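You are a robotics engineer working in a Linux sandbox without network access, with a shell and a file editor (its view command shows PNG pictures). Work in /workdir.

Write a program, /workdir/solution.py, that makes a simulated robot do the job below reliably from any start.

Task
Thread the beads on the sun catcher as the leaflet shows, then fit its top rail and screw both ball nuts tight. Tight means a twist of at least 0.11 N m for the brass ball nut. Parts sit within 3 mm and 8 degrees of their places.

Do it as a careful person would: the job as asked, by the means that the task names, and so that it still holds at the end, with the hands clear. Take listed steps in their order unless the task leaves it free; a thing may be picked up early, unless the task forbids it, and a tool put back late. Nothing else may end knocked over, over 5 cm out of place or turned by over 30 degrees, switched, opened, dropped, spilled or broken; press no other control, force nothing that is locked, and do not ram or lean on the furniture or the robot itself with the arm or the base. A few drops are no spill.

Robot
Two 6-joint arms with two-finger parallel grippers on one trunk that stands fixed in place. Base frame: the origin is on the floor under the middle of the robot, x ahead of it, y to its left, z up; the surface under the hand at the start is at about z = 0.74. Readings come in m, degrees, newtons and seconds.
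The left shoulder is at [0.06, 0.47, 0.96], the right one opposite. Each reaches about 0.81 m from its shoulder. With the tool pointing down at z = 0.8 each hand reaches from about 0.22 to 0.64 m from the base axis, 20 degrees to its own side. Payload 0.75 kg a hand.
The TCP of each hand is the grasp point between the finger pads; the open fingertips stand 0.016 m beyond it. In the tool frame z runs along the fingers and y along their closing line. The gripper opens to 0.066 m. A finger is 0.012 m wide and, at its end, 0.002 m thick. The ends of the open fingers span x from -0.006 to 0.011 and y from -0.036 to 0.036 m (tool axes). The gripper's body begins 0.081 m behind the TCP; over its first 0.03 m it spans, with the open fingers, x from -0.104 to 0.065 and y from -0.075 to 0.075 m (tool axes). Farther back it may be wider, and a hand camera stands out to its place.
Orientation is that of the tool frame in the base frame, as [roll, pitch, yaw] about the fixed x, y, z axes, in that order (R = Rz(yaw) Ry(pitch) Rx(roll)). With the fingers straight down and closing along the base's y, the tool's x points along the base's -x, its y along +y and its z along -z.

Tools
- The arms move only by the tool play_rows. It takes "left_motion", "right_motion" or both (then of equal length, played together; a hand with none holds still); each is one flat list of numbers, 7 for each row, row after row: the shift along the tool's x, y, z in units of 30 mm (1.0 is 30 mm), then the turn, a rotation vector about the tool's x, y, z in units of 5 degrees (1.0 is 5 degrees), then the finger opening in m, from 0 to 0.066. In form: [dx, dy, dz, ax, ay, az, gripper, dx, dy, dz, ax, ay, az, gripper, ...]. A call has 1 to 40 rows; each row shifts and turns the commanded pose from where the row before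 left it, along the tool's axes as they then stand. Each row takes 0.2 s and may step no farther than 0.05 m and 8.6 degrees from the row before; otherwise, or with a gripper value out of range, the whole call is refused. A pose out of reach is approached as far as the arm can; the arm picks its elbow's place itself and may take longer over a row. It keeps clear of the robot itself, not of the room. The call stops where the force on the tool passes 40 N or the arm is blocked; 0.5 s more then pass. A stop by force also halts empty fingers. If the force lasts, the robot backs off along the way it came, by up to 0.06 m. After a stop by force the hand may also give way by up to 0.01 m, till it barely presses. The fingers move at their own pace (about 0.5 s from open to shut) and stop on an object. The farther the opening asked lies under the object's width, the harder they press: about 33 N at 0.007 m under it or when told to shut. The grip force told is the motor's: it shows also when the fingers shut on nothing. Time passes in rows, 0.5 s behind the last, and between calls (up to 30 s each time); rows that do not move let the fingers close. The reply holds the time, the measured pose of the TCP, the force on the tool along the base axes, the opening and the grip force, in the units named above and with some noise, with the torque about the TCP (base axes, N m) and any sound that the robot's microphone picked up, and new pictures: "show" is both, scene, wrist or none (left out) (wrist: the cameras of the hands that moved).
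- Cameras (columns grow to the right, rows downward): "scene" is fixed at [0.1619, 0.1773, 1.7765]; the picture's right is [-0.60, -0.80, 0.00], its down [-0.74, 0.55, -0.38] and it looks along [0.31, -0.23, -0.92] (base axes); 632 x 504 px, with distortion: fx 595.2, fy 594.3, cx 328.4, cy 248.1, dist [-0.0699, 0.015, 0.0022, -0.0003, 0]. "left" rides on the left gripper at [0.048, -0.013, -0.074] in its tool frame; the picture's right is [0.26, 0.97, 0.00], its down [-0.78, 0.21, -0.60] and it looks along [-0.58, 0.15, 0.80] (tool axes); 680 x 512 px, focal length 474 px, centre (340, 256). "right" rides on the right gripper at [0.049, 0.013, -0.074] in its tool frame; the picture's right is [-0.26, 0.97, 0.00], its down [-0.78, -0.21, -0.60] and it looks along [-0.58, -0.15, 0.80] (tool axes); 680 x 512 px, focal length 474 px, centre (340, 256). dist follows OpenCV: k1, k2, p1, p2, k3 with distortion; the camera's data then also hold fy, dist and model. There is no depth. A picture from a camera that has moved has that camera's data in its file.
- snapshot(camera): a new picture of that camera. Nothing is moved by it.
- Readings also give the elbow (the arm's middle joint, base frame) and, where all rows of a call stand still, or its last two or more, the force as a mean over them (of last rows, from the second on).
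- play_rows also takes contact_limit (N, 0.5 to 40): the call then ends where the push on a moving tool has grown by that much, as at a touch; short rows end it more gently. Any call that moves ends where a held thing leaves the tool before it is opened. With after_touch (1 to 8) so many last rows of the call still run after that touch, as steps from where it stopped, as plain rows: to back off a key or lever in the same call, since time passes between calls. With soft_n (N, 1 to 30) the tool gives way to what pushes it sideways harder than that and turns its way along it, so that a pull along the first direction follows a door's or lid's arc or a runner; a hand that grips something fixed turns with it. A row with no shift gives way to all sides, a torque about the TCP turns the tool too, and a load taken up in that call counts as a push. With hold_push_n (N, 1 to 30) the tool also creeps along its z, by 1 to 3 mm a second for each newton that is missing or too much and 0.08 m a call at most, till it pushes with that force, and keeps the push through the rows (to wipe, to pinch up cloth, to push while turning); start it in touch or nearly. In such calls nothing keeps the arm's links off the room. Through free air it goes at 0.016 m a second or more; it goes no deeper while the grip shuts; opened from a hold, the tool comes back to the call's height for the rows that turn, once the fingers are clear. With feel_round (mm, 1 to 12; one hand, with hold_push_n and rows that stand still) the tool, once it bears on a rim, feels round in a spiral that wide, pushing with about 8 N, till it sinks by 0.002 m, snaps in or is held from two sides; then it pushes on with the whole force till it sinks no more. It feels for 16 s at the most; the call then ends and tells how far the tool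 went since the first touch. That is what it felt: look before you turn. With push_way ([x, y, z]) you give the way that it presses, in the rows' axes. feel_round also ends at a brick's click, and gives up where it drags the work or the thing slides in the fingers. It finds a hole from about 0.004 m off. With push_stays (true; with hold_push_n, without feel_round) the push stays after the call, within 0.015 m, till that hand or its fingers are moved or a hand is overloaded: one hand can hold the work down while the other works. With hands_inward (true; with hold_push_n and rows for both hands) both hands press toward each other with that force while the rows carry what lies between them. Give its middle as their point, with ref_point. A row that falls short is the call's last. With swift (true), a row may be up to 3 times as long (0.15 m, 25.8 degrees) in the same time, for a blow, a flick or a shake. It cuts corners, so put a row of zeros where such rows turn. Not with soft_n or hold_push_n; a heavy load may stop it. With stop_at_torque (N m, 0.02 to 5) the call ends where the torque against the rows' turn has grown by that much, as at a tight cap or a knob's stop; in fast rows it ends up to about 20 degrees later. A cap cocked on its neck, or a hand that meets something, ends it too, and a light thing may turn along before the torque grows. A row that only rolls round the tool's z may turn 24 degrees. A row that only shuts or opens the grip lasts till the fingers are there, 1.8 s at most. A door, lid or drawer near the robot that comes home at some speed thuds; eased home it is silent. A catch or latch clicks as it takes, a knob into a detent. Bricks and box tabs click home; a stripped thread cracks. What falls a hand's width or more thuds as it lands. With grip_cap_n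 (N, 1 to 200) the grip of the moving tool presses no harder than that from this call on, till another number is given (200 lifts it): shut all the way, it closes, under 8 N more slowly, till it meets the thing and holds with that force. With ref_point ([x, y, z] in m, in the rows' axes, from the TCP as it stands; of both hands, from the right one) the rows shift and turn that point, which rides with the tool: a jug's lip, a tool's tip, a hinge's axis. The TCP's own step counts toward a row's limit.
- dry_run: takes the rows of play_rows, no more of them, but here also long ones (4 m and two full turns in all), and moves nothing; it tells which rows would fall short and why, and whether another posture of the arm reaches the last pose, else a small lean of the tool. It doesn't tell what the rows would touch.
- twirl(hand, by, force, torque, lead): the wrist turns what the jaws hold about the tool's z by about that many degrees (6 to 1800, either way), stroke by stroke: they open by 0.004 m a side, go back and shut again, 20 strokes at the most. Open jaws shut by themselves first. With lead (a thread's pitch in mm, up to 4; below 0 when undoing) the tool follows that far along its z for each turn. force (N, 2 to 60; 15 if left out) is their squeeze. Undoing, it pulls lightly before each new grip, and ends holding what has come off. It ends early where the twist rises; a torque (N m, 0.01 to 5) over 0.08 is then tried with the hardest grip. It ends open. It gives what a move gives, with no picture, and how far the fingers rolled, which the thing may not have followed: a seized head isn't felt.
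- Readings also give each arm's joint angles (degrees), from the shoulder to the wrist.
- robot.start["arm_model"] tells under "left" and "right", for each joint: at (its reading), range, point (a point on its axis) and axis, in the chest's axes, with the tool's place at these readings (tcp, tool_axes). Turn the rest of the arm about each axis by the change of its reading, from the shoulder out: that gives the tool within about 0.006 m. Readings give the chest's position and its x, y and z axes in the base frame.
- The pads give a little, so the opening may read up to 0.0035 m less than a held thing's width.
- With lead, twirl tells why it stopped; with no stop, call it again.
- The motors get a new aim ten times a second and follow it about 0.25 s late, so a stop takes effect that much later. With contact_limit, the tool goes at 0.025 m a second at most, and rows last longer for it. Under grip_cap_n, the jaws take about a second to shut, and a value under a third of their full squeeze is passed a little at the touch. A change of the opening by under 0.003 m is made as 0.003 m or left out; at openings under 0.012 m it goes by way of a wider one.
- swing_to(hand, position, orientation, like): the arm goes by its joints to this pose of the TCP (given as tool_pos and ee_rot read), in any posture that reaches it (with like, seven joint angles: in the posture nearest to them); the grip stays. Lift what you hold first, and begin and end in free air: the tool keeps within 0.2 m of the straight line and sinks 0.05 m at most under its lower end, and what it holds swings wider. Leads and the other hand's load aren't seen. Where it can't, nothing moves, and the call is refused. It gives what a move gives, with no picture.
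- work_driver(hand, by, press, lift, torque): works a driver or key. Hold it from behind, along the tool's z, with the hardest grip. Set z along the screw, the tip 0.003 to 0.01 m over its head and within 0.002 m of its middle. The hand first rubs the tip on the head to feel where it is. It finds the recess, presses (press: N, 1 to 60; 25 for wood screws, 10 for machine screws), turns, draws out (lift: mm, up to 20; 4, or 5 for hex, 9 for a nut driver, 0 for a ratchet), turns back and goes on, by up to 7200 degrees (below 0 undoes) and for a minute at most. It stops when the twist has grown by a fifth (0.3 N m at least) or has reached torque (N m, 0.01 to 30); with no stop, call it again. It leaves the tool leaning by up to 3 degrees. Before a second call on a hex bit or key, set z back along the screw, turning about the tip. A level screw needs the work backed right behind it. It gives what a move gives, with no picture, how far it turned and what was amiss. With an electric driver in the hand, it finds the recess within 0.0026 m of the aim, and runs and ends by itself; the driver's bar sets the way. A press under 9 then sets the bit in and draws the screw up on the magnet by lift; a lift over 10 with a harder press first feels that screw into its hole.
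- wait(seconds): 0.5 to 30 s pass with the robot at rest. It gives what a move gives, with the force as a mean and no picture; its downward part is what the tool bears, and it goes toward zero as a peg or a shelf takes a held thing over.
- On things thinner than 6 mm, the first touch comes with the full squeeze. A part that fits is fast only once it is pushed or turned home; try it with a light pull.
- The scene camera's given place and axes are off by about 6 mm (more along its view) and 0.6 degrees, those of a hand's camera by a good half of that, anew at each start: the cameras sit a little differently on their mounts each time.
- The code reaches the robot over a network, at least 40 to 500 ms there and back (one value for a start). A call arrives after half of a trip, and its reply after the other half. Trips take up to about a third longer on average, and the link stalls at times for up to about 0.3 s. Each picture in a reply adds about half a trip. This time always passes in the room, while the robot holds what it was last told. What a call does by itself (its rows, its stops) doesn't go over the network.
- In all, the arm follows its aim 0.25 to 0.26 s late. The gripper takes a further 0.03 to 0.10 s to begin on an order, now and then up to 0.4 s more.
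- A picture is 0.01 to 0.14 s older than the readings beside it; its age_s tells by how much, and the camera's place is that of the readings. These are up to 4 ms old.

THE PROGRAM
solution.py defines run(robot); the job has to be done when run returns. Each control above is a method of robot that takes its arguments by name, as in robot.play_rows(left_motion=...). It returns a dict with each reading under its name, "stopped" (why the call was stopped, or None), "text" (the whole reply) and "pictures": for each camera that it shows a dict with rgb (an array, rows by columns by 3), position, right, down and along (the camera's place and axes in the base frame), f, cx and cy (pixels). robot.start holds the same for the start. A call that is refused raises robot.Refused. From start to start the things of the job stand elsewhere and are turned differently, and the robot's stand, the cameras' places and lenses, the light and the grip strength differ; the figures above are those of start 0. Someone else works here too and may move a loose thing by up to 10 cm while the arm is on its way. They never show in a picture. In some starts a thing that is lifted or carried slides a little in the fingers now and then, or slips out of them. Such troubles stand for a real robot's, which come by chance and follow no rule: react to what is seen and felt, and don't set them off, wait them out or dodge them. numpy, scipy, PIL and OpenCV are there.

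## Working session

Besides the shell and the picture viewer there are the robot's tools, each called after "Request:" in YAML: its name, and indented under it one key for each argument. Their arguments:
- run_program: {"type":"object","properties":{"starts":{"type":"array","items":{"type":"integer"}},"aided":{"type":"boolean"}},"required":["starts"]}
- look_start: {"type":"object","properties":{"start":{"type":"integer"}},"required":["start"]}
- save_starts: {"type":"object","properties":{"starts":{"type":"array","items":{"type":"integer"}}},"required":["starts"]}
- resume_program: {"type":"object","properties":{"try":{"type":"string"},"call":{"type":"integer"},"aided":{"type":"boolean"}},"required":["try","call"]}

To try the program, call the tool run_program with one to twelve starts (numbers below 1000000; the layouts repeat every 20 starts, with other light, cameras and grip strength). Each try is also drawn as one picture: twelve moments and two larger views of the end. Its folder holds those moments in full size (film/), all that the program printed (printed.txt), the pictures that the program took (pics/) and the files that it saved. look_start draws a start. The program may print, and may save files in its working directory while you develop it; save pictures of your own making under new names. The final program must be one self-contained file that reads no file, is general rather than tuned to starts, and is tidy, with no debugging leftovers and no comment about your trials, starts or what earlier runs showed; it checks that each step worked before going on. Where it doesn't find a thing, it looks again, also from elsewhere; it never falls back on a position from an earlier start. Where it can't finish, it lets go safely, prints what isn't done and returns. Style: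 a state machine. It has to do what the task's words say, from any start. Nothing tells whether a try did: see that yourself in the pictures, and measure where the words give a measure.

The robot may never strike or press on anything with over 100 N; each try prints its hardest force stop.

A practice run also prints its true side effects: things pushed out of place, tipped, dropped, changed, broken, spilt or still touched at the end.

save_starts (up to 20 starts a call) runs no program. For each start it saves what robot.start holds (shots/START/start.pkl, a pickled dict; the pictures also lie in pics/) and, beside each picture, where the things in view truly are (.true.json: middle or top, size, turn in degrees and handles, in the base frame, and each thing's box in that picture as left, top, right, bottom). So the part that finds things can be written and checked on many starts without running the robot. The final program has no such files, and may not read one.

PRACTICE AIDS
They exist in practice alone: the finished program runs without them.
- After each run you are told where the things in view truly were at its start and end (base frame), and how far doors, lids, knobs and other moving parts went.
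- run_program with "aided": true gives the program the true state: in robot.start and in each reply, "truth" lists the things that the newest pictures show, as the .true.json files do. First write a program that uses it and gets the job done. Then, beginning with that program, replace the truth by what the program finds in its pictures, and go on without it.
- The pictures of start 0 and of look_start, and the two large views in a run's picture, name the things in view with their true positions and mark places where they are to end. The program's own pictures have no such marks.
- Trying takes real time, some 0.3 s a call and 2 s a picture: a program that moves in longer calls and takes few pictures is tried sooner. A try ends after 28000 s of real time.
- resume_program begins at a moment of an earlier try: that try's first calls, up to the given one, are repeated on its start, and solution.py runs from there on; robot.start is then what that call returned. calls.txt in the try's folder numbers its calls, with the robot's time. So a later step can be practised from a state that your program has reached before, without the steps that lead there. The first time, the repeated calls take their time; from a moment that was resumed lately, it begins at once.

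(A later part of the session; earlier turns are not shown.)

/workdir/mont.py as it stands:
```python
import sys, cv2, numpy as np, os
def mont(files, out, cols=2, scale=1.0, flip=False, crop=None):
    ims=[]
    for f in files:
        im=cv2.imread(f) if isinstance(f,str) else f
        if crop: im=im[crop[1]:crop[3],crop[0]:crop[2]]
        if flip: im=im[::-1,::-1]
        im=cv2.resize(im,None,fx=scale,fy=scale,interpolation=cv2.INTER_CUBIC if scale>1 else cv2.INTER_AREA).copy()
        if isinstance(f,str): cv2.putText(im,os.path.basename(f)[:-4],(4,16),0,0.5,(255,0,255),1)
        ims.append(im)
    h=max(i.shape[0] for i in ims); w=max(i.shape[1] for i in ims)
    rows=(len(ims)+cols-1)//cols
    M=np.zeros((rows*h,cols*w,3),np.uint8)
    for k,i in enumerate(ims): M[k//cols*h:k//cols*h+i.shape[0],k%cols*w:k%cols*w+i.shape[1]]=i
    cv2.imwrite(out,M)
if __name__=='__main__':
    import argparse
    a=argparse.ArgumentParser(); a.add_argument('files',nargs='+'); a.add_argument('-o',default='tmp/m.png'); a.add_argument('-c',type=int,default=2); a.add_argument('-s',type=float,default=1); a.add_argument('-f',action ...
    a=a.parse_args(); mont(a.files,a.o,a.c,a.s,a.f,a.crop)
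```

```bash
cd /workdir && ls && wc -l src/*.py && cat src/a_geometry.py src/b_shapes.py
```

```text
base.py
build.py
cal0.py
e1.py
e2.py
err.py
err2.py
fing.py
geo.py
lib.py
mont.py
pics
prof.py
runs
shots
solution.py
src
start0
t1.py
t2.py
tips.py
tmp
vis0.py
  160 src/a_geometry.py
   80 src/b_shapes.py
  210 src/c_vision.py
  293 src/d_arm.py
   44 src/dev.py
   67 src/g_job.py
  854 total
"""Assembles the bead sun catcher: beads, top rail and both ball nuts.

Both arms first calibrate themselves on the sun catcher's frame. From then on
every part is located by fitting its outline to the hand cameras' pictures, on
the table and again in the fingers. A state machine (class Job) does the steps
of the leaflet in order and checks each one before it goes on.

Lengths are in metres unless marked MM, angles in degrees.
"""
from collections import namedtuple

import cv2
import numpy as np
from scipy.spatial.transform import Rotation

MM = 1e-3
UP = np.array([0.0, 0.0, 1.0])
TABLE = 0.74
FELT = TABLE + 5 * MM

# The leaflet's layers from the bottom up, as colours on the three rods.
PATTERN = (("blue", "green", "blue"),
           ("green", "yellow", "green"),
           ("yellow", "orange", "yellow"),
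           ("red", "blue", "red"),
           ("purple", "red", "purple"))


class Trouble(Exception):
    """A step did not work as expected."""


# ---------------------------------------------------------------- geometry

def turn_y(angle):
    c, s = np.cos(np.radians(angle)), np.sin(np.radians(angle))
    return np.array([[c, 0, s], [0, 1, 0], [-s, 0, c]])


def turn_z(angle):
    c, s = np.cos(np.radians(angle)), np.sin(np.radians(angle))
    return np.array([[c, -s, 0], [s, c, 0], [0, 0, 1]])


def turn(vector):
    return cv2.Rodrigues(np.radians(np.asarray(vector, float)))[0]


def turn_of(matrix):
    return Rotation.from_matrix(matrix).as_rotvec(degrees=True)


def unit(vector):
    return vector / max(np.linalg.norm(vector), 1e-12)


def length(vector):
    return np.linalg.norm(vector, axis=-1)


def angle_between(a, b):
    return np.degrees(np.arccos(np.clip(unit(a) @ unit(b), -1, 1)))


def heading(vector):
    return np.degrees(np.arctan2(vector[1], vector[0]))


def wrap(angle, period=360):
    return (angle + period / 2) % period - period / 2


def swing(a, b):
    """The least turn that takes direction a to direction b."""
    axis = np.cross(a, b)
    if length(axis) < 1e-9:
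        axis = np.cross(a, [0.6, 0.8, 0.0])
    return turn(unit(axis) * angle_between(a, b))


def pointing(azimuth, tilt=0.0):
    """Tool axes with the fingers down, then raised by tilt toward azimuth."""
    return turn_z(azimuth) @ turn_y(-tilt) @ np.diag([-1.0, 1.0, -1.0])


class Pose(namedtuple("Pose", "p R")):
    """A place p and axes R (as columns)."""

    def out(self, points):
        return np.asarray(points) @ self.R.T + self.p

    def into(self, points):
        return (np.asarray(points) - self.p) @ self.R

    def __matmul__(self, other):
        return Pose(self.out(other.p), self.R @ other.R)

    def inverse(self):
        return Pose(-self.p @ self.R, self.R.T)

    def shifted(self, by):
        return Pose(self.p + by, self.R)

    def backed(self, distance):
        return self.shifted(-self.R[:, 2] * distance)

    def nudged(self, step):
        """Turned by step[:3] about its own origin and shifted by step[3:] mm."""
        return Pose(self.p + step[3:] * MM, turn(step[:3]) @ self.R)

    def step_to(self, other):
        return np.r_[turn_of(other.R @ self.R.T), (other.p - self.p) / MM]

    @property
    def axis(self):
        return self.R[:, 2]


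def upright(point, yaw=0.0):
    return Pose(np.array(point, float), turn_z(yaw))


def spread(turns, shifts, axes=np.eye(3)):
    """Covariance of a pose step from deviations (degrees, mm) along axes."""
    basis = np.kron(np.eye(2), axes)
    return basis @ np.diag(np.r_[np.broadcast_to(turns, 3), np.broadcast_to(shifts, 3)] ** 2.0) @ basis.T


class Linkage:
    """Closed-form kinematics of one arm."""

    UPPER = np.array([0.0595, 0.0, 0.3])
    FORE = 0.3
    HAND = 0.1998

    def __init__(self, model, chest):
        self.shoulder = np.array(model["point"][1]) + chest
        self.sense = np.sign(model["axis"][0][2])

    def forward(self, q):
        R = turn_z(self.sense * q[0]) @ turn_y(q[1])
        p = self.shoulder + R @ self.UPPER
        R = R @ turn_y(q[2])
        p = p + R[:, 2] * self.FORE
        R = R @ turn_z(self.sense * q[3]) @ turn_y(q[4]) @ turn_z(self.sense * q[5])
        return Pose(p + R[:, 2] * self.HAND, R)

    def inverse(self, pose):
        """Joint angles for a pose; beyond reach, those of the stretched arm."""
        wrist = pose.p - pose.axis * self.HAND - self.shoulder
        upper = length(self.UPPER)
        crank = np.arctan2(self.UPPER[0], self.UPPER[2])
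        cosine = (wrist @ wrist - upper ** 2 - self.FORE ** 2) / (2 * upper * self.FORE)
        bend = np.arccos(np.clip(cosine, -1, 1))
        lean = (np.arctan2(np.hypot(wrist[0], wrist[1]), wrist[2]) - crank
                - np.arctan2(self.FORE * np.sin(bend), upper + self.FORE * np.cos(bend)))
        waist, lean, elbow = heading(wrist), np.degrees(lean), np.degrees(bend + crank)
        M = (turn_z(waist) @ turn_y(lean + elbow)).T @ pose.R
        return np.array([self.sense * waist, lean, elbow, self.sense * heading(M[:, 2]),
                         angle_between(M[:, 2], UP), self.sense * heading([-M[2, 0], M[2, 1]])])


# ------------------------------------------------------------------ shapes

# A convex piece of a thing. tone: the mix of R, G, B that is higher on it than around it.
# hides: it covers other outlines. facing: it is a flat mark seen only from that side.
# trust: outlines count only above this z.
Solid = namedtuple("Solid", "points tone hides facing trust", defaults=(True, None, -1.0))

TONES = {"brass": (0.3, 0.7, -1.25), "walnut": (0.45, -1.1, 0.0), "dark": (-0.4, -0.4, -0.2),
         "blue": (-1.0, 0.0, 1.0), "green": (-1.0, 1.2, -0.2), "purple": (0.2, -1.2, 1.0),
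         "red": (1.0, -1.15, 0.0), "orange": (1.0, -0.6, -0.6), "yellow": (0.5, 0.5, -1.2)}


def lathe(profile, x=0.0, count=32):
    """Points of a body turned about z from (radius, z) pairs in mm."""
    a = np.arange(count) * 2 * np.pi / count
    return np.vstack([np.c_[x + r * np.cos(a), r * np.sin(a), np.full(count, z)] for r, z in profile]) * MM


def slab(size, middle_z, rounding):
    """Points of a box with rounded edges, from measures in mm."""
    a, e = np.meshgrid(*[np.linspace(0, np.pi / 2, 4)] * 2)
    corner = np.c_[(np.cos(e) * np.cos(a)).ravel(), (np.cos(e) * np.sin(a)).ravel(), np.sin(e).ravel()]
    corner = corner * rounding + np.array(size) / 2 - rounding
    signs = [(x, y, z) for x in (1, -1) for y in (1, -1) for z in (1, -1)]
    return (np.vstack([corner * s for s in signs]) + [0, 0, middle_z]) * MM


# The frame, in mm from the middle of its underside; x runs along its row of rods.
BASE = (220, 70, 22)
RODS, ROD_TOP = (-40, 0, 40), 132.2
POSTS, SHOULDER, STUD_TOP = (-88, 88), 124.7, 143.3
FRAME = ([Solid(slab(BASE, 11, 3.6), TONES["walnut"], False, None, 8 * MM)]
         + [Solid(lathe([(1.74, 22), (1.74, ROD_TOP - 2.2), (1.06, ROD_TOP)], x, 16), TONES["brass"]) for x in RODS]
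         + [Solid(lathe([(5.16, 22), (5.16, SHOULDER)], x), TONES["brass"]) for x in POSTS]
         + [Solid(lathe([(2.8, SHOULDER), (2.8, STUD_TOP - 1.45), (1.73, STUD_TOP)], x), TONES["brass"])
            for x in POSTS])


def finger_shape(opening, back=-14.0):
    """Both fingers in the tool's axes, from their tips to z = back (mm)."""
    tip = np.array([[x, y, 15.8] for x in (-1.34, 8.65) for y in (-0.06, 1.52)])
    root = np.array([[x, y, -14.0] for x in (-11.0, 14.2) for y in (2.4, 15.9)])
    root = tip + (root - tip) * (15.8 - back) / 29.8
    points = np.vstack([tip, root]) * MM + [0, opening / 2, 0]
    return [Solid(points * [1, side, 1], TONES["dark"], True, None, -8 * MM) for side in (1, -1)]


def opening_mark(radius, z, tone, x=0.0):
    """The dark mouth of a hole; it faces up if z is positive."""
    tone = -0.5 * np.array(tone) + 0.7 * np.array(TONES["dark"])
    return Solid(lathe([(radius, z)], x, 24), tuple(tone), False, UP * np.sign(z))


def bead_shape(colour, profile):
    """A bead about its middle, from the profile of its upper half."""
    body = Solid(lathe(profile + [(r, -z) for r, z in profile], count=48), TONES[colour])
    return [body] + [opening_mark(2.56, z, TONES[colour]) for z in (9.1, -9.1)]


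def arc(radius, height, low, high, middle=0.0):
    """A profile along an ellipse about z = middle."""
    angles = np.linspace(np.arcsin((low - middle) / height), np.arcsin((high - middle) / height), 12)
    return [(radius * np.cos(a), middle + height * np.sin(a)) for a in angles]


# The loose parts about their middles. Beads and nuts have z along their holes, the rail has x along its length.
BALL = arc(10.55, 11.3, 0, 9.9)
BICONE = [(11.35, 0.4), (5.1, 9.9)]
BARREL = [(9.13 - 1.83 * (z / 9.9) ** 2, z) for z in np.linspace(0, 9.9, 6)]
RAIL = (204, 22, 10)
SHAPES = {"blue": bead_shape("blue", BALL), "yellow": bead_shape("yellow", BALL),
          "orange": bead_shape("orange", arc(12.63, 11.04, 0, 9.9)), "red": bead_shape("red", BARREL),
          "green": bead_shape("green", BICONE), "purple": bead_shape("purple", BICONE),
          "nut": [Solid(lathe(arc(9.1, 9.11, -2, 12.6, 3.5), count=48), TONES["brass"]),
                  Solid(lathe([(7.6, -12.65), (8.2, -12.05), (8.2, 0)], count=48), TONES["brass"]),
                  opening_mark(3.14, -12.15, TONES["brass"])],
          "rail": [Solid(slab(RAIL, 0, 1.5), TONES["walnut"], True, None, -3 * MM)]
          + [opening_mark(3.47 if x in POSTS else 2.76, 5, (0, 0, 0), x) for x in POSTS + RODS]}
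```

```bash
cd /workdir && cat src/c_vision.py
```

```text
# ------------------------------------------------------------------ vision

class View:
    """One picture of a hand camera, with the camera's and the tool's pose."""

    def __init__(self, arm, picture):
        self.arm, self.joints, self.opening = arm, arm.joints, arm.opening
        self.rgb = np.ascontiguousarray(picture["rgb"])
        self.image = self.rgb.astype(np.float32)
        self.size = np.array(self.rgb.shape[1::-1])
        self.focal = picture["f"]
        self.centre = np.array([picture["cx"], picture["cy"]]) - 0.5
        self.locate()
        self.blocked = np.zeros(self.rgb.shape[:2], np.uint8)
        for finger in finger_shape(self.opening, -52):
            self.block(self.tool.out(finger.points))
        for side in (1, -1):
            knuckle = slab((50, 50, 20), -52, 0) + [-2 * MM, side * (self.opening / 2 + 31 * MM), 0]
            self.block(self.tool.out(knuckle))

    def locate(self):
        """Takes the poses from the arm's calibration as it now stands."""
        self.tool = self.arm.tool_at(self.joints)
        self.camera = self.tool @ self.arm.mount()

    def block(self, points, margin=2):
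        """Marks the picture of a convex body as hidden."""
        hull = cv2.convexHull(np.clip(self.project(points), -5000, 5000).astype(np.float32)).round().astype(np.int32)
        cv2.fillConvexPoly(self.blocked, hull, 1)
        cv2.polylines(self.blocked, [hull], True, 1, 2 * margin + 1)

    def project(self, points):
        local = self.camera.into(points)
        return local[..., :2] / np.maximum(local[..., 2:], 2 * MM) * self.focal + self.centre

    def ray(self, pixel):
        return unit(self.camera.R @ np.r_[(np.asarray(pixel) - self.centre) / self.focal, 1.0])

    def on_level(self, pixel, z):
        ray = self.ray(pixel)
        return self.camera.p + ray * (z - self.camera.p[2]) / min(ray[2], -1e-3)

    def sample(self, layer, pixels):
        """A layer's values at an array of pixels."""
        shape = pixels.shape[:-1]
        grid = pixels.reshape(-1, shape[-1], 2).astype(np.float32)
        values = cv2.remap(layer, grid, None, cv2.INTER_LINEAR, borderMode=cv2.BORDER_REPLICATE)
        return values.reshape(shape + layer.shape[2:])

    def table_colour(self):
        """The colour that the table's wood has in this picture."""
        colours = self.image[::6, ::6][self.blocked[::6, ::6] == 0]
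        r, g, b = colours.T
        wood = colours[(g > 0.78 * r) & (g < r) & (b > 0.65 * g) & (b < 0.92 * g) & (g > 100)]
        return np.median(wood, axis=0) if len(wood) > 100 else np.array([205.0, 180.0, 145.0])

    def shows(self, pixels):
        """Which pixels lie in the picture and aren't hidden."""
        inside = np.all((pixels > 2) & (pixels < self.size - 3), axis=-1)
        at = np.clip(pixels.round(), 0, self.size - 1).astype(int)
        return inside & (self.blocked[at[..., 1], at[..., 0]] == 0)


Outline = namedtuple("Outline", "points pixels normals piece")
Fit = namedtuple("Fit", "pose info found expected")


def outline_of(view, shape, pose, gap):
    """Samples, gap pixels apart, of the edges that a shape should show in a view."""
    eye = pose.into(view.camera.p)
    parts, hulls = [], {}
    for index, solid in enumerate(shape):
        if solid.facing is not None and unit(eye - solid.points.mean(axis=0)) @ solid.facing < 0.25:
            continue
        points = solid.points
        depth = view.camera.into(pose.out(points))[:, 2]
        if depth.max() < 20 * MM:
            continue
        if depth.min() < 10 * MM:
            near, far = depth < 10 * MM, np.argmax(depth)
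            share = (10 * MM - depth[near]) / (depth[far] - depth[near])
            points = points.copy()
            points[near] += (points[far] - points[near]) * share[:, None]
            depth = np.maximum(depth, 10 * MM)
        pixels = view.project(pose.out(points))
        corners = cv2.convexHull(pixels.astype(np.float32), returnPoints=False)[:, 0]
        following = np.roll(corners, -1)
        sides = pixels[following] - pixels[corners]
        spans = np.maximum(length(sides), 1e-9)
        normals = np.c_[sides[:, 1], -sides[:, 0]] / spans[:, None]
        if solid.hides:
            hulls[index] = normals, np.sum(pixels[corners] * normals, axis=1)
        run = np.r_[0, np.cumsum(spans)]
        marks = np.arange(gap / 2, run[-1], gap)
        k = np.searchsorted(run, marks) - 1
        share = (marks - run[k]) / spans[k]
        a, b = corners[k], following[k]
        deep = share * depth[a] / (share * depth[a] + (1 - share) * depth[b])
        spots = points[a] + (points[b] - points[a]) * deep[:, None]
        rows = np.c_[spots, pixels[a] + sides[k] * share[:, None], normals[k], np.full(len(k), index)]
        parts.append(rows[spots[:, 2] > solid.trust])
    rows = np.vstack(parts) if parts else np.zeros((0, 8))
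    rows = rows[view.shows(rows[:, 3:5])]
    marks = np.array([solid.facing is not None for solid in shape])
    for index, (normals, offsets) in hulls.items():
        outside = np.max(rows[:, 3:5] @ normals.T - offsets, axis=1) > 2.5
        rows = rows[outside | (rows[:, 7] == index) | marks[rows[:, 7].astype(int)]]
    return Outline(rows[:, :3], rows[:, 3:5], rows[:, 5:7], rows[:, 7].astype(int))


def find_edges(view, shape, outline, reach):
    """The best edge within reach pixels of each sample, and its weight."""
    steps = np.arange(-reach - 3, reach + 3.01, 0.5)
    along = outline.normals[:, ::-1] * [-1, 1]
    line = outline.pixels[:, None] + outline.normals[:, None] * steps[:, None]
    colours = sum(view.sample(view.image, line + along[:, None] * side) for side in (-1.2, 0, 1.2)) / 3
    tones = np.array([solid.tone for solid in shape])[outline.piece]
    kernel = np.array([[0.35, 0.8, 1, 0.7, 0, -0.7, -1, -0.8, -0.35]]) / 2.85
    fall = cv2.filter2D(np.einsum("nsc,nc->ns", colours, tones), -1, kernel)[:, 5:-5]
    steps = steps[5:-5]
    best = np.argmax(fall[:, 1:-1] * np.exp(-0.5 * (steps[1:-1] / reach) ** 2), axis=1) + 1
    before, peak, after = (fall[np.arange(len(best)), best + k] for k in (-1, 0, 1))
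    offset = steps[best] + 0.25 * np.clip((before - after) / np.minimum(before - 2 * peak + after, -1e-6), -1, 1)
    edges = outline.pixels + outline.normals * offset[:, None]
    good = (peak >= before) & (peak >= after) & (peak > 8) & view.shows(edges)
    return edges, good * np.clip(peak / 30, 0, 1)


def fit_shape(views, shape, prior, covariance, reaches=(10, 6, 4, 2.5, 2.5), start=None, gap=4.0):
    """Fits a shape's pose to the edges in some views, given a prior pose and its covariance.

    found and expected count, per piece, the samples that met an edge and those in view.
    """
    stiffness = np.zeros((7, 7))
    stiffness[:6, :6], stiffness[6, 6] = np.linalg.inv(covariance), 1 / 0.3 ** 2
    step = np.r_[prior.step_to(start) if start else np.zeros(6), 0.0]
    info = np.zeros((7, 7))
    found, expected = np.zeros((2, len(shape)))
    for reach in reaches:
        matches = []
        for view in views:
            outline = outline_of(view, shape, prior.nudged(step[:6]), gap)
            if len(outline.piece):
                matches.append((view, outline, *find_edges(view, shape, outline, reach)))
        for round_ in range(4):
            pose = prior.nudged(step[:6])
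            scale = max(0.7, reach / (1.5 + 1.3 * round_))
            info, pull = np.zeros((7, 7)), np.zeros(7)
            found, expected = np.zeros((2, len(shape)))
            for view, outline, edges, weights in matches:
                points = pose.out(outline.points)
                local = view.camera.into(points)
                miss = np.sum((view.project(points) - edges) * outline.normals, axis=1) + step[6]
                slope = np.c_[outline.normals, -np.sum(outline.normals * local[:, :2], axis=1) / local[:, 2]]
                slope = slope * (view.focal / local[:, 2:]) @ view.camera.R.T
                rates = np.c_[np.radians(np.cross(points - pose.p, slope)), slope * MM, np.ones(len(miss))]
                weight = weights / (1 + (miss / scale) ** 2) ** 2 / (1.5 * scale) ** 2
                info += rates.T @ (rates * weight[:, None])
                pull += rates.T @ (weight * miss)
                found += np.bincount(outline.piece, (weights > 0) & (abs(miss) < 1.3), len(shape))
                expected += np.bincount(outline.piece, minlength=len(shape))
            step -= np.linalg.solve(info + stiffness, pull + stiffness @ step)
    info = info[:6, :6] - np.outer(info[:6, 6], info[6, :6]) / (info[6, 6] + stiffness[6, 6])
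    return Fit(prior.nudged(step[:6]), info, found, expected)


def support(fit, pieces=slice(None), least=12):
    """The share of a fit's visible outline that lies on edges."""
    return fit.found[pieces].sum() / max(fit.expected[pieces].sum(), least)


def level_grid(x_range, y_range, z, cell):
    x, y = np.meshgrid(np.arange(*x_range, cell), np.arange(*y_range, cell), indexing="ij")
    return np.stack([x, y, np.full_like(x, z)], axis=-1)


def box_kernel(size, yaw, cell, extent):
    """A picture of a rectangle of this size (m), turned by yaw, with soft edges."""
    n = int(extent / cell)
    offsets = level_grid((-n, n + 1), (-n, n + 1), 0.0, 1.0) * cell @ turn_z(yaw)
    depth = np.min(np.array(size) / 2 - abs(offsets[..., :2]), axis=-1)
    return np.clip(depth / cell + 0.5, 0, 1).astype(np.float32)


def walnut_boxes(view, size, z, count):
    """The likeliest poses of a walnut rectangle of this size that lies at height z."""
    cell = min(size[1] / 7, 5 * MM)
    grid = level_grid((0.12, 0.8), (-0.65, 0.35), z, cell)
    pixels = view.project(grid)
    r, g, b = np.moveaxis(view.sample(cv2.GaussianBlur(view.image, (0, 0), 1.2), pixels) / view.table_colour(), -1, 0)
    walnut = (g < 0.7) & (r > 1.07 * g) & (r < 1.7 * g) & (b > 0.7 * g) & (r > 0.2)
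    evidence = (np.where(walnut, 1, -1) * view.shows(pixels)).astype(np.float32)
    yaws = np.arange(-90, 90, 4)
    rim = 0.4 * size[1]
    scores = []
    for yaw in yaws:
        inner = box_kernel(size, yaw, cell, size[0] * 0.65)
        band = box_kernel(np.add(size, 2 * rim), yaw, cell, size[0] * 0.65) - inner
        scores.append(cv2.filter2D(evidence, -1, inner / inner.sum() - 0.6 * band / band.sum()))
    scores = np.array(scores)
    poses = []
    for _ in range(count):
        k, i, j = np.unravel_index(np.argmax(scores), scores.shape)
        if scores[k, i, j] < 0.55:
            break
        poses.append(upright(grid[i, j], yaws[k]))
        scores[:, length(grid - grid[i, j]) < 0.06] = 0
    return poses
```

```bash
cd /workdir && cat src/d_arm.py
```

```text
# -------------------------------------------------------------------- arms

class Link:
    """The robot and its newest reply."""

    def __init__(self, robot):
        self.robot, self.reply = robot, robot.start

    def call(self, control, **arguments):
        try:
            self.reply = getattr(self.robot, control)(**arguments)
        except self.robot.Refused as refusal:
            raise Trouble(f"{control} was refused: {refusal}") from refusal
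        return self.reply


class Arm:
    """One arm, moved and read in true coordinates.

    errors holds what separates the readings from the truth: six joint offsets,
    the shoulder's shift, and the camera's turn and shift on its mount.
    """

    ERROR_SPREAD = np.array([1.0, 0.4, 0.4, 2.5, 2.5, 2.0, 6, 6, 3, 0.5, 0.5, 0.5, 4, 4, 4])
    LOW = np.array([-110, -35, 33, -120, 14, -171])
    HIGH = np.array([110, 68, 150, 120, 121, 171])
    SAG = np.array([0, 0.6, 0.3, 0, 0.1, 0])
    WIDE = 0.066

    def __init__(self, link, side):
        self.link, self.side = link, side
        start = link.reply
        self.linkage = Linkage(start["arm_model"][side], np.array(start["chest position"]))
        self.errors = np.zeros(15)
        self.command, self.grip = self.reading, self.WIDE
        picture = start["pictures"][side]
        axes = Rotation.from_matrix(np.c_[picture["right"], picture["down"], picture["along"]]).as_matrix()
        self.given_mount = self.reading.inverse() @ Pose(np.array(picture["position"]), axes)

    def read(self, name):
        return self.link.reply[f"{self.side}_{name}"]

    @property
    def reading(self):
        return Pose(np.array(self.read("tool_pos")), Rotation.from_euler("xyz", self.read("ee_rot"), True).as_matrix())

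    @property
    def joints(self):
        return self.linkage.inverse(self.reading)

    @property
    def opening(self):
        return self.read("opening")

    @property
    def tool(self):
        return self.tool_at(self.joints)

    def tool_at(self, joints):
        return self.linkage.forward(joints + self.errors[:6]).shifted(self.errors[6:9] * MM)

    def joints_for(self, pose):
        return self.linkage.inverse(pose.shifted(-self.errors[6:9] * MM)) - self.errors[:6]

    def mount(self):
        return self.given_mount.nudged(self.errors[9:])

    def ease(self, pose):
        """How many degrees the nearest joint keeps from its limit; below 0 out of reach."""
        q = self.joints_for(pose)
        return min(np.min(q - self.LOW), np.min(self.HIGH - q))

    def bearing(self, point):
        return heading(point - self.linkage.shoulder)

    def aimed_at(self, point, azimuth, tilt, distance):
        """The tool pose from which the camera has a point in the clear part of its picture."""
        axes, mount = pointing(azimuth, tilt), self.mount()
        return Pose(point - axes @ (mount.p + unit(np.array([-0.46, 0, 0.89])) * distance), axes)

    def way(self, a, b, step):
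        """Joint angles along the straight way from pose a to pose b."""
        qa, qb = self.joints_for(a), self.joints_for(b)
        twist = turn_of(b.R @ a.R.T)
        by_joints = length(twist) > 25
        angle = max(length(twist), by_joints * np.max(abs(qb - qa)[3:]))
        count = int(np.ceil(max(length(b.p - a.p) / step, angle / min(7.0, 700 * step), 1e-6)))
        way = []
        for share in np.arange(1, count + 1) / count:
            between = qa + (qb - qa) * share
            axes = self.tool_at(between).R if by_joints else turn(twist * share) @ a.R
            q = self.joints_for(Pose(a.p + (b.p - a.p) * share, axes))
            way.append(q if q[2] > min(qa[2], qb[2], 26) - 1 else between)
        return way

    def rows_to(self, command):
        """Rows from the commanded pose to a new one."""
        twist = turn_of(self.command.R.T @ command.R)
        shift = command.p - self.command.p
        count = int(max(length(shift) / 0.049, length(twist) / 8.5)) + 1
        rows = [[*(shift / count @ self.command.R @ turn(twist * k / count) / 0.03), *(twist / count / 5), self.grip]
                for k in range(count)]
        self.command = command
        return rows

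    def still(self, count):
        return [[0.0] * 6 + [self.grip]] * count

    def play(self, rows, **options):
        """Plays rows; returns why they stopped short, or None."""
        for first in range(0, len(rows), 40):
            motion = [float(value) for row in rows[first:first + 40] for value in row]
            reply = self.link.call("play_rows", **{f"{self.side}_motion": motion}, **options)
            short = any("out of reach" in name for name in reply)
            if reply["stopped"] or short:
                self.command = self.reading
                return reply["stopped"] or "out of reach"
        return None

    def move(self, *poses, step=0.035, rest=1, grip=None, **options):
        """Goes straight from pose to pose, to within some millimetres; returns why it stopped short, or None."""
        self.grip = self.grip if grip is None else grip
        here, rows = self.tool_at(self.linkage.inverse(self.command) + self.SAG), []
        for pose in poses:
            for q in self.way(here, pose, step):
                rows += self.rows_to(self.linkage.forward(q - self.SAG))
            here = pose
            rows += self.still(rest if pose is poses[-1] else 1)
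        return self.play(rows, **options)

    def go(self, *poses, **options):
        """A move that has to run to its end."""
        stopped = self.move(*poses, **options)
        if stopped:
            raise Trouble(f"the {self.side} arm stopped: {stopped}")

    def shift(self, *ways, step=0.02, rest=0, **options):
        """Shifts the commanded pose without turning it; returns why it stopped short, or None."""
        rows = []
        for way in ways:
            count = int(length(way) / step) + 1
            for _ in range(count):
                rows += self.rows_to(self.command.shifted(way / count))
            rows += self.still(rest if way is ways[-1] else 1)
        return self.play(rows, **options)

    def hover(self, point, tolerance, show="none"):
        """Brings the TCP over a point and within 3 mm of its height; returns how far aside it came to rest.

        The joints stick and slip, so small corrections are no use. The arm comes down again
        and again by the same way, each time aimed off by the mean of its misses so far.
        """
        axes = turn_z(self.bearing(point))
        offsets, sideways = [], []
        offset = (self.tool.p - self.command.p) @ axes - [0, 0, 7 * MM]
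        miss = (self.tool.p - point) @ axes
        for attempt in range(14):
            leeway = tolerance * (1 + attempt / 14)
            turning = abs(miss[1]) > 0.7 * leeway
            run_up = axes @ [0, 12 * MM * turning, 20 * MM]
            way = (point - self.command.p) @ axes - offset
            stopped = self.shift(axes @ (way * [1, turning, 1]) + run_up, -run_up, step=0.012, show=show)
            if stopped:
                raise Trouble(f"the {self.side} arm stopped: {stopped}")
            miss = (self.tool.p - point) @ axes
            if length(miss[:2]) < leeway and abs(miss[2]) < 3 * MM:
                break
            offsets.append((self.tool.p - self.command.p) @ axes)
            sideways += [offsets[-1][1]] * turning
            offset = np.mean(offsets[-4:], axis=0)
            offset[1] = np.mean(sideways[-4:] or offset[1:2])
        return length(miss[:2])

    def swing_to(self, pose):
        """Goes by the joints; afterwards the commanded pose is known exactly."""
        command = self.linkage.forward(self.joints_for(pose))
        angles = Rotation.from_matrix(command.R).as_euler("xyz", True)
        reply = self.link.call("swing_to", hand=self.side, position=command.p.tolist(), orientation=angles.tolist())
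        self.command = self.reading if reply["stopped"] else command

    def set_grip(self, opening, rest=3, **options):
        self.grip = opening
        return self.play(self.still(rest), **options)

    def look(self):
        pictures = self.link.reply.get("pictures") or {}
        if self.side not in pictures:
            pictures = self.link.call("snapshot", camera=self.side)["pictures"]
        return View(self, pictures[self.side])


class Calibration:
    """A Kalman filter over both arms' errors and the frame's place (x, y in mm) and yaw."""

    PER_PICTURE = spread(0.06, 0.2)

    def __init__(self, arms):
        self.arms = arms
        self.place = np.array([450.0, -70.0, 0.0])
        self.reset()

    def reset(self):
        self.covariance = np.diag(np.r_[Arm.ERROR_SPREAD, Arm.ERROR_SPREAD, 200, 200, 30] ** 2)

    def refine(self, finger_views, frame_views):
        """Goes through all pictures once more, now from a nearly right state."""
        errors = np.concatenate([arm.errors / arm.ERROR_SPREAD ** 2 for arm in self.arms])
        self.reset()
        for view in finger_views:
            self.see_fingers(view)
        for view in frame_views:
            self.see_frame(view, (6, 4, 2.5, 2.5))
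        self.shift(-self.covariance[:, :30] @ errors)

    @property
    def frame(self):
        return upright([*self.place[:2] * MM, TABLE], self.place[2])

    def put_frame(self, pose, shift, yaw):
        """Takes the frame to be at a new pose, known to so many mm and degrees."""
        self.place = np.r_[pose.p[:2] / MM, self.place[2] + wrap(heading(pose.R[:, 0]) - self.place[2], 180)]
        self.covariance[30:], self.covariance[:, 30:] = 0, 0
        self.loosen_frame(shift, yaw)

    def loosen_frame(self, shift, yaw):
        self.covariance[30:, 30:] += np.diag(np.square([shift, shift, yaw]))

    def shift(self, change):
        for index, arm in enumerate(self.arms):
            arm.errors = arm.errors + change[15 * index:15 * index + 15]
        self.place = self.place + change[30:]

    def absorb(self, view, shape, pose_of, accept, reaches, start=None):
        """Fits a shape whose pose follows from the state, and updates the state if accept(fit)."""
        def seen():
            return (view.arm.tool_at(view.joints) @ view.arm.mount()).inverse() @ pose_of()

        view.locate()
        prior = view.camera @ seen()
        rates = np.zeros((6, 33))
        first = 15 * self.arms.index(view.arm)
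        for index in [*range(first, first + 15), 30, 31, 32]:
            change = np.eye(33)[index] * 0.01
            self.shift(change)
            rates[:, index] = prior.step_to(view.camera @ seen()) / 0.01
            self.shift(-change)
        covariance = rates @ self.covariance @ rates.T + self.PER_PICTURE
        fit = fit_shape([view], shape, prior, covariance, reaches, start)
        if not accept(fit):
            return None
        stiffness = np.linalg.inv(covariance)
        gain = self.covariance @ rates.T
        self.shift(gain @ stiffness @ prior.step_to(fit.pose))
        self.covariance -= gain @ (stiffness - stiffness @ np.linalg.solve(stiffness + fit.info, stiffness)) @ gain.T
        view.locate()
        return fit

    def see_fingers(self, view):
        """Ties the camera's mount to the fingertips; returns whether they were found."""
        shape = finger_shape(view.opening)
        view.locate()
        view.blocked[:] = 0
        edges = cv2.GaussianBlur(view.image, (0, 0), 2.5) @ np.float32(TONES["dark"])
        outline = outline_of(view, shape, view.tool, 6)
        shifts = np.array([(x, y, z) for x in range(-12, 13, 2) for y in range(-12, 13, 2) for z in range(-12, 13, 3)])
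        shifts = shifts * MM @ view.camera.R.T
        pixels = view.project(view.tool.out(outline.points) + shifts[:, None])
        contrast = view.sample(edges, pixels - 4 * outline.normals) - view.sample(edges, pixels + 4 * outline.normals)
        start = view.tool.shifted(shifts[np.argmax(np.minimum(contrast, 50).sum(axis=1))])
        fit = self.absorb(view, shape, lambda: view.arm.tool_at(view.joints),
                          lambda fit: min(support(fit, 0), support(fit, 1)) > 0.6, (10, 6, 4, 2.5, 2.5), start)
        return fit is not None

    def see_frame(self, view, reaches=(10, 6, 4, 2.5, 2.5), least=50, start=None):
        """Updates the state from the frame's picture; returns whether it was found."""
        def accept(fit):
            return support(fit, slice(1, None), least) > 0.55 and support(fit, least=least) > 0.55

        return self.absorb(view, FRAME, lambda: self.frame, accept, reaches, start) is not None

    def find_frame(self, view, moved):
        """Searches a whole picture for the frame, which has either moved or is where the other arm saw it."""
        place, covariance = self.place, self.covariance.copy()
        for box in walnut_boxes(view, np.array(BASE[:2]) * MM, TABLE + BASE[2] * MM, 5):
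            start = upright([*box.p[:2], TABLE], place[2] + wrap(heading(box.R[:, 0]) - place[2], 180))
            if moved:
                self.put_frame(start, 30, 8)
            if self.see_frame(view, (24, 16, 12, 8, 6, 4, 2.5, 2.5), 100, start):
                return True
            self.place, self.covariance = place, covariance.copy()
        return False
```

```bash
cd /workdir && cat src/g_job.py src/dev.py build.py lib.py e1.py
```

```text
# --------------------------------------------------------------------- job

SAFE = 0.935  # A tool at this height clears the frame, also with a part in its fingers.


class Job:
    """The state machine. Each state is a method that returns the next state."""

    def __init__(self, robot):
        self.link = Link(robot)
        self.left, self.right = self.arms = [Arm(self.link, side) for side in ("left", "right")]
        self.calibration = Calibration(self.arms)

    def travel(self, arm, *poses, **options):
        """Goes over the frame's top to the first pose, then on through the others."""
        def raised(pose):
            return pose.shifted(UP * max(SAFE - pose.p[2], 0))

        here, goal = arm.tool, poses[0]
        detour = [raised(pose) for pose in (here, goal) if pose.p[2] < SAFE - 5 * MM]
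        arm.go(*detour, *poses, **options)

    def park(self, arm):
        place = arm.linkage.shoulder * [1, 0.88, 1] + [0.27, 0, 0.05]
        if length(arm.tool.p - place) > 0.03:
            self.travel(arm, Pose(place, pointing(arm.bearing(place))), rest=0)

    def look_at(self, arm, point, twist=0, tilt=0, distance=0.3):
        """A picture of a point, from the nearest pose to the wished one that the arm can take."""
        wishes = [(abs(dt) / 10 + abs(dd) / 0.04 + abs(twist) * (1 - share) / 15, twist * share, tilt + dt, distance + dd)
                  for share in (1, 0.6, 0.3, 0) for dt in range(-30, 41, 5) for dd in np.arange(0, 0.25, 0.02)]
        for _, turned, tilted, away in sorted(wishes):
            pose = arm.aimed_at(point, arm.bearing(point) + turned, tilted, away)
            if pose.p[2] > SAFE - 5 * MM and tilted < 40 and arm.ease(pose) > 3:
                self.travel(arm, pose, rest=2, show="wrist")
                return arm.look()
        raise Trouble(f"the {arm.side} camera can't be aimed at {point.round(2)}")

    def calibrate(self):
        finger_views, frame_views = [arm.look() for arm in self.arms], []
        for view in finger_views:
            if not self.calibration.see_fingers(view):
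                raise Trouble(f"the {view.arm.side} camera doesn't show the fingers")
        self.park(self.right)
        for arm in self.arms:
            frame_views.append(self.search_frame(arm, moved=not frame_views))
            for twist, tilt, distance in ((35, 5, 0.27), (40, 30, 0.25), (0, 35, 0.36), (-40, 30, 0.25),
                                          (-35, 5, 0.27), (0, -10, 0.36), (0, 15, 0.22)):
                view = self.look_at(arm, self.calibration.frame.p + UP * 0.07, twist, tilt, distance)
                if self.calibration.see_frame(view, (16, 10, 6, 4, 2.5, 2.5)):
                    frame_views.append(view)
            self.park(arm)
        self.calibration.refine(finger_views, frame_views)
        return frame_views

    def search_frame(self, arm, moved):
        for aside, twist in (((0, 0), 0), ((-0.06, 0), 25), ((0.06, 0), -25), ((0, 0.1), 0), ((0, -0.1), 0)):
            view = self.look_at(arm, self.calibration.frame.p + [*aside, 0.04], twist, 5, 0.38)
            if self.calibration.find_frame(view, moved):
                return view
        raise Trouble("the frame isn't to be seen")


def run(robot):
    Job(robot).work()
import pickle, sys, time, traceback, copy
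np.set_printoptions(suppress=True, linewidth=200, precision=2)
LOG, JOB, NOTES = [], [], open('notes.txt', 'w')
def strip(reply):
    r = dict(reply); r["pictures"] = {k: {a: b for a, b in v.items() if a != "rgb"} for k, v in (reply.get("pictures") or {}).items()}
    return r
def state():
    if not JOB or not hasattr(JOB[0], "calibration"): return None
    c = JOB[0].calibration
    return dict(errors={a.side: a.errors.copy() for a in c.arms}, place=c.place.copy())
_call = Link.call
def call(self, control, **arguments):
    LOG[-1]["state"] = state()
    stack = [f.name for f in traceback.extract_stack()[:-1] if f.filename.endswith("solution.py")]
    try: reply = _call(self, control, **arguments)
    except Trouble as t:
        print("REFUSED", t); raise
    LOG.append(dict(control=control, args=arguments, reply=strip(reply), stack=stack, notes=[]))
    if reply.get("stopped"): note("stopped", reply["stopped"])
    return reply
Link.call = call
def note(tag, *what, **data):
    LOG[-1]["notes"].append((tag, what, data))
    print(f"[{len(LOG) - 1} {LOG[-1]['reply']['clock']:.0f}s]", tag, *[np.round(w, 2) if isinstance(w, (float, np.floating)) else w for w in what], file=NOTES, flush=True)
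def truth(name):
    return [t for t in LOG[-1]["reply"].get("truth", []) if name in t["name"]]
_init = Job.__init__
def init(self, robot):
    JOB.append(self); _init(self, robot)
Job.__init__ = init
_run = run
def run(robot):
    LOG.append(dict(control="start", args={}, reply=strip(robot.start), stack=[], notes=[]))
    t0 = time.process_time()
    try: _run(robot)
    except Exception: traceback.print_exc(file=sys.stdout)
    LOG[-1]["state"] = state()
    print("cpu", round(time.process_time() - t0), "calls", len(LOG))
    def plain(x):
        if isinstance(x, Pose): return ("Pose", x.p, x.R)
        if isinstance(x, dict): return {k: plain(v) for k, v in x.items()}
        if isinstance(x, (list, tuple)): return [plain(v) for v in x]
        return x
    pickle.dump(plain(LOG), open("log.pkl", "wb"))
"""python build.py            -> final solution.py
   python build.py dev [extra.py] [K=V ...] -> with logging (and an experiment that overrides things)"""
import glob, sys
text = "".join(open(f).read() for f in sorted(glob.glob("/workdir/src/[a-z]_*.py")))
if len(sys.argv) > 1:
    flags = dict(a.split("=") for a in sys.argv[2:] if "=" in a)
    text += f"\n\nFLAGS = {flags!r}\n" + open("/workdir/src/dev.py").read()
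    for a in sys.argv[2:]:
        if "=" not in a: text += "\n" + open(a).read()
compile(text, "solution.py", "exec")
open("/workdir/solution.py", "w").write(text)
print(text.count("\n"), "lines")
import glob, pickle, os, sys, time
for _f in sorted(glob.glob('/workdir/src/[a-z]_*.py')): exec(compile(open(_f).read(), _f, 'exec'))
from mont import mont
np.set_printoptions(suppress=True, linewidth=200, precision=2)
class FakeRobot:
    Refused = KeyError
    def __init__(self, start): self.start = start
def overlay(view, items, scale=2, crop=None):
    im = cv2.resize(view.rgb[..., ::-1], None, fx=scale, fy=scale, interpolation=cv2.INTER_CUBIC).copy()
    bl = cv2.resize(view.blocked, None, fx=scale, fy=scale, interpolation=cv2.INTER_NEAREST)
    cv2.drawContours(im, cv2.findContours(bl, cv2.RETR_LIST, cv2.CHAIN_APPROX_NONE)[0], -1, (0, 0, 200), 1)
    for shape, pose in items:
        o = outline_of(view, shape, pose, 4)
        if not len(o.piece): continue
        e, w = find_edges(view, shape, o, 2.5)
        for u, ee, ww in zip(o.pixels, e, w):
            cv2.circle(im, tuple(int(v) for v in ((u + .5) * scale - .5) * 4), 5, (0, 255, 0) if ww > 0 and length(u - ee) < 1.3 else (255, 0, 255), -1, cv2.LINE_AA, 2)
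    if crop is not None:
        (x, y), r = crop; x = int(np.clip(x, r, 680 - r)); y = int(np.clip(y, r, 512 - r))
        im = im[(y - r) * scale:(y + r) * scale, (x - r) * scale:(x + r) * scale]
    return im[::-1, ::-1]
class Run:
    def __init__(self, name):
        self.dir = sorted(glob.glob(f'/workdir/runs/{name}'))[-1]
        self.log = pickle.load(open(self.dir + '/log.pkl', 'rb'))
        self.link = Link(FakeRobot(self.log[0]['reply']))
        self.arms = [Arm(self.link, 'left'), Arm(self.link, 'right')]
        self.cal = Calibration(self.arms)
    def at(self, i, state=None):
        self.link.reply = r = self.log[i]['reply']
        st = self.log[i if state is None else state].get('state')
        if st:
            for a in self.arms: a.errors = st['errors'][a.side]
            self.cal.place = st['place']
        return r
    def view(self, i, state=None, side=None):
        r = dict(self.at(i, state)); side = side or [k for k in r['pictures'] if k != 'scene'][0]
        r['pictures'] = {side: dict(r['pictures'][side], rgb=cv2.imread(self.file(i, side))[..., ::-1])}
        self.link.reply = r
        return self.arms[side == 'right'].look()
    def file(self, i, side):
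        return sorted(glob.glob(f'{self.dir}/pics/*_{side}.png'), key=lambda f: int(os.path.basename(f).split('_')[0]))[sum(side in e['reply']['pictures'] for e in self.log[:i])]
    def noted(self, tag):
        return [(i, n[1], n[2]) for i, e in enumerate(self.log) for n in e['notes'] if n[0] == tag]
def unplain(x): return Pose(x[1], x[2])
def joint_log(R, arm):
    """per call: (index, commanded joints, measured joints)"""
    out = []; R.at(0); cmd = arm.reading
    for i, e in enumerate(R.log):
        R.at(i)
        if e['control'] == 'swing_to' and e['args']['hand'] == arm.side:
            cmd = Pose(np.array(e['args']['position']), Rotation.from_euler('xyz', e['args']['orientation'], True).as_matrix())
        elif e['args'].get(arm.side + '_motion'):
            for row in np.reshape(e['args'][arm.side + '_motion'], (-1, 7)):
                cmd = Pose(cmd.out(row[:3] * .03), cmd.R @ turn(row[3:6] * 5))
            if e['reply']['stopped']: cmd = arm.reading
        else: continue
        out.append((i, arm.linkage.inverse(cmd), arm.joints))
    return out
def torques(arm):
    q = arm.joints; P = arm.linkage.forward(q); F = np.array(arm.read('contact_force')); M = np.array(arm.read('moment'))
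    t = []
    for k in range(6):
        s = P.step_to(arm.linkage.forward(q + np.eye(6)[k] * .01)) / np.radians(.01)
        t.append(np.radians(s[:3]) @ M + s[3:] * MM @ F)
    return np.array(t)
def work(self):
    V=self.calibrate(); note('calibrated',len(V),self.calibration.place,self.left.errors,self.right.errors)
    T={}
    for arm,sg,ys in((self.left,1,(0.30,0.12)),(self.right,-1,(-0.44,-0.25))):
        for x,y in ((0.38,ys[0]),(0.55,ys[0]),(0.55,ys[1]),(0.38,ys[1])):
            self.look_at(arm,np.array([x,y,TABLE]),0,-5,0.34);note('survey')
            for t in truth(''): T[t['name'],tuple(np.round(t['centre'][:2],2))]=t
        seen=set()
        for t in list(T.values()):
            c=np.array(t['centre'])
            if 'frame' in t['name'] or (c[1]>-.06)!=(sg>0) or t['name'] in seen: continue
            if sg>0 and not('blue' in t['name'] or t['tilt']>5): continue
            if 'nut' not in t['name']: seen.add(t['name'])
            for tw,tl in((0,0),(-45,30),(45,30)):
                for tl in range(tl,36,5):
                    R=pointing(arm.bearing(c)+tw,tl);pose=Pose(c,R).backed(0.06 if 'rail' not in t['name'] else 0.11)
                    if arm.ease(pose)>2 and arm.ease(pose.shifted(UP*(SAFE-pose.p[2])))>0:
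                        self.travel(arm,pose,rest=2,show='wrist');note('close',t['name'],c,arm.tool.step_to(pose),t=t);break
        self.park(arm)
    print(arm.lag)
Job.work=work
```

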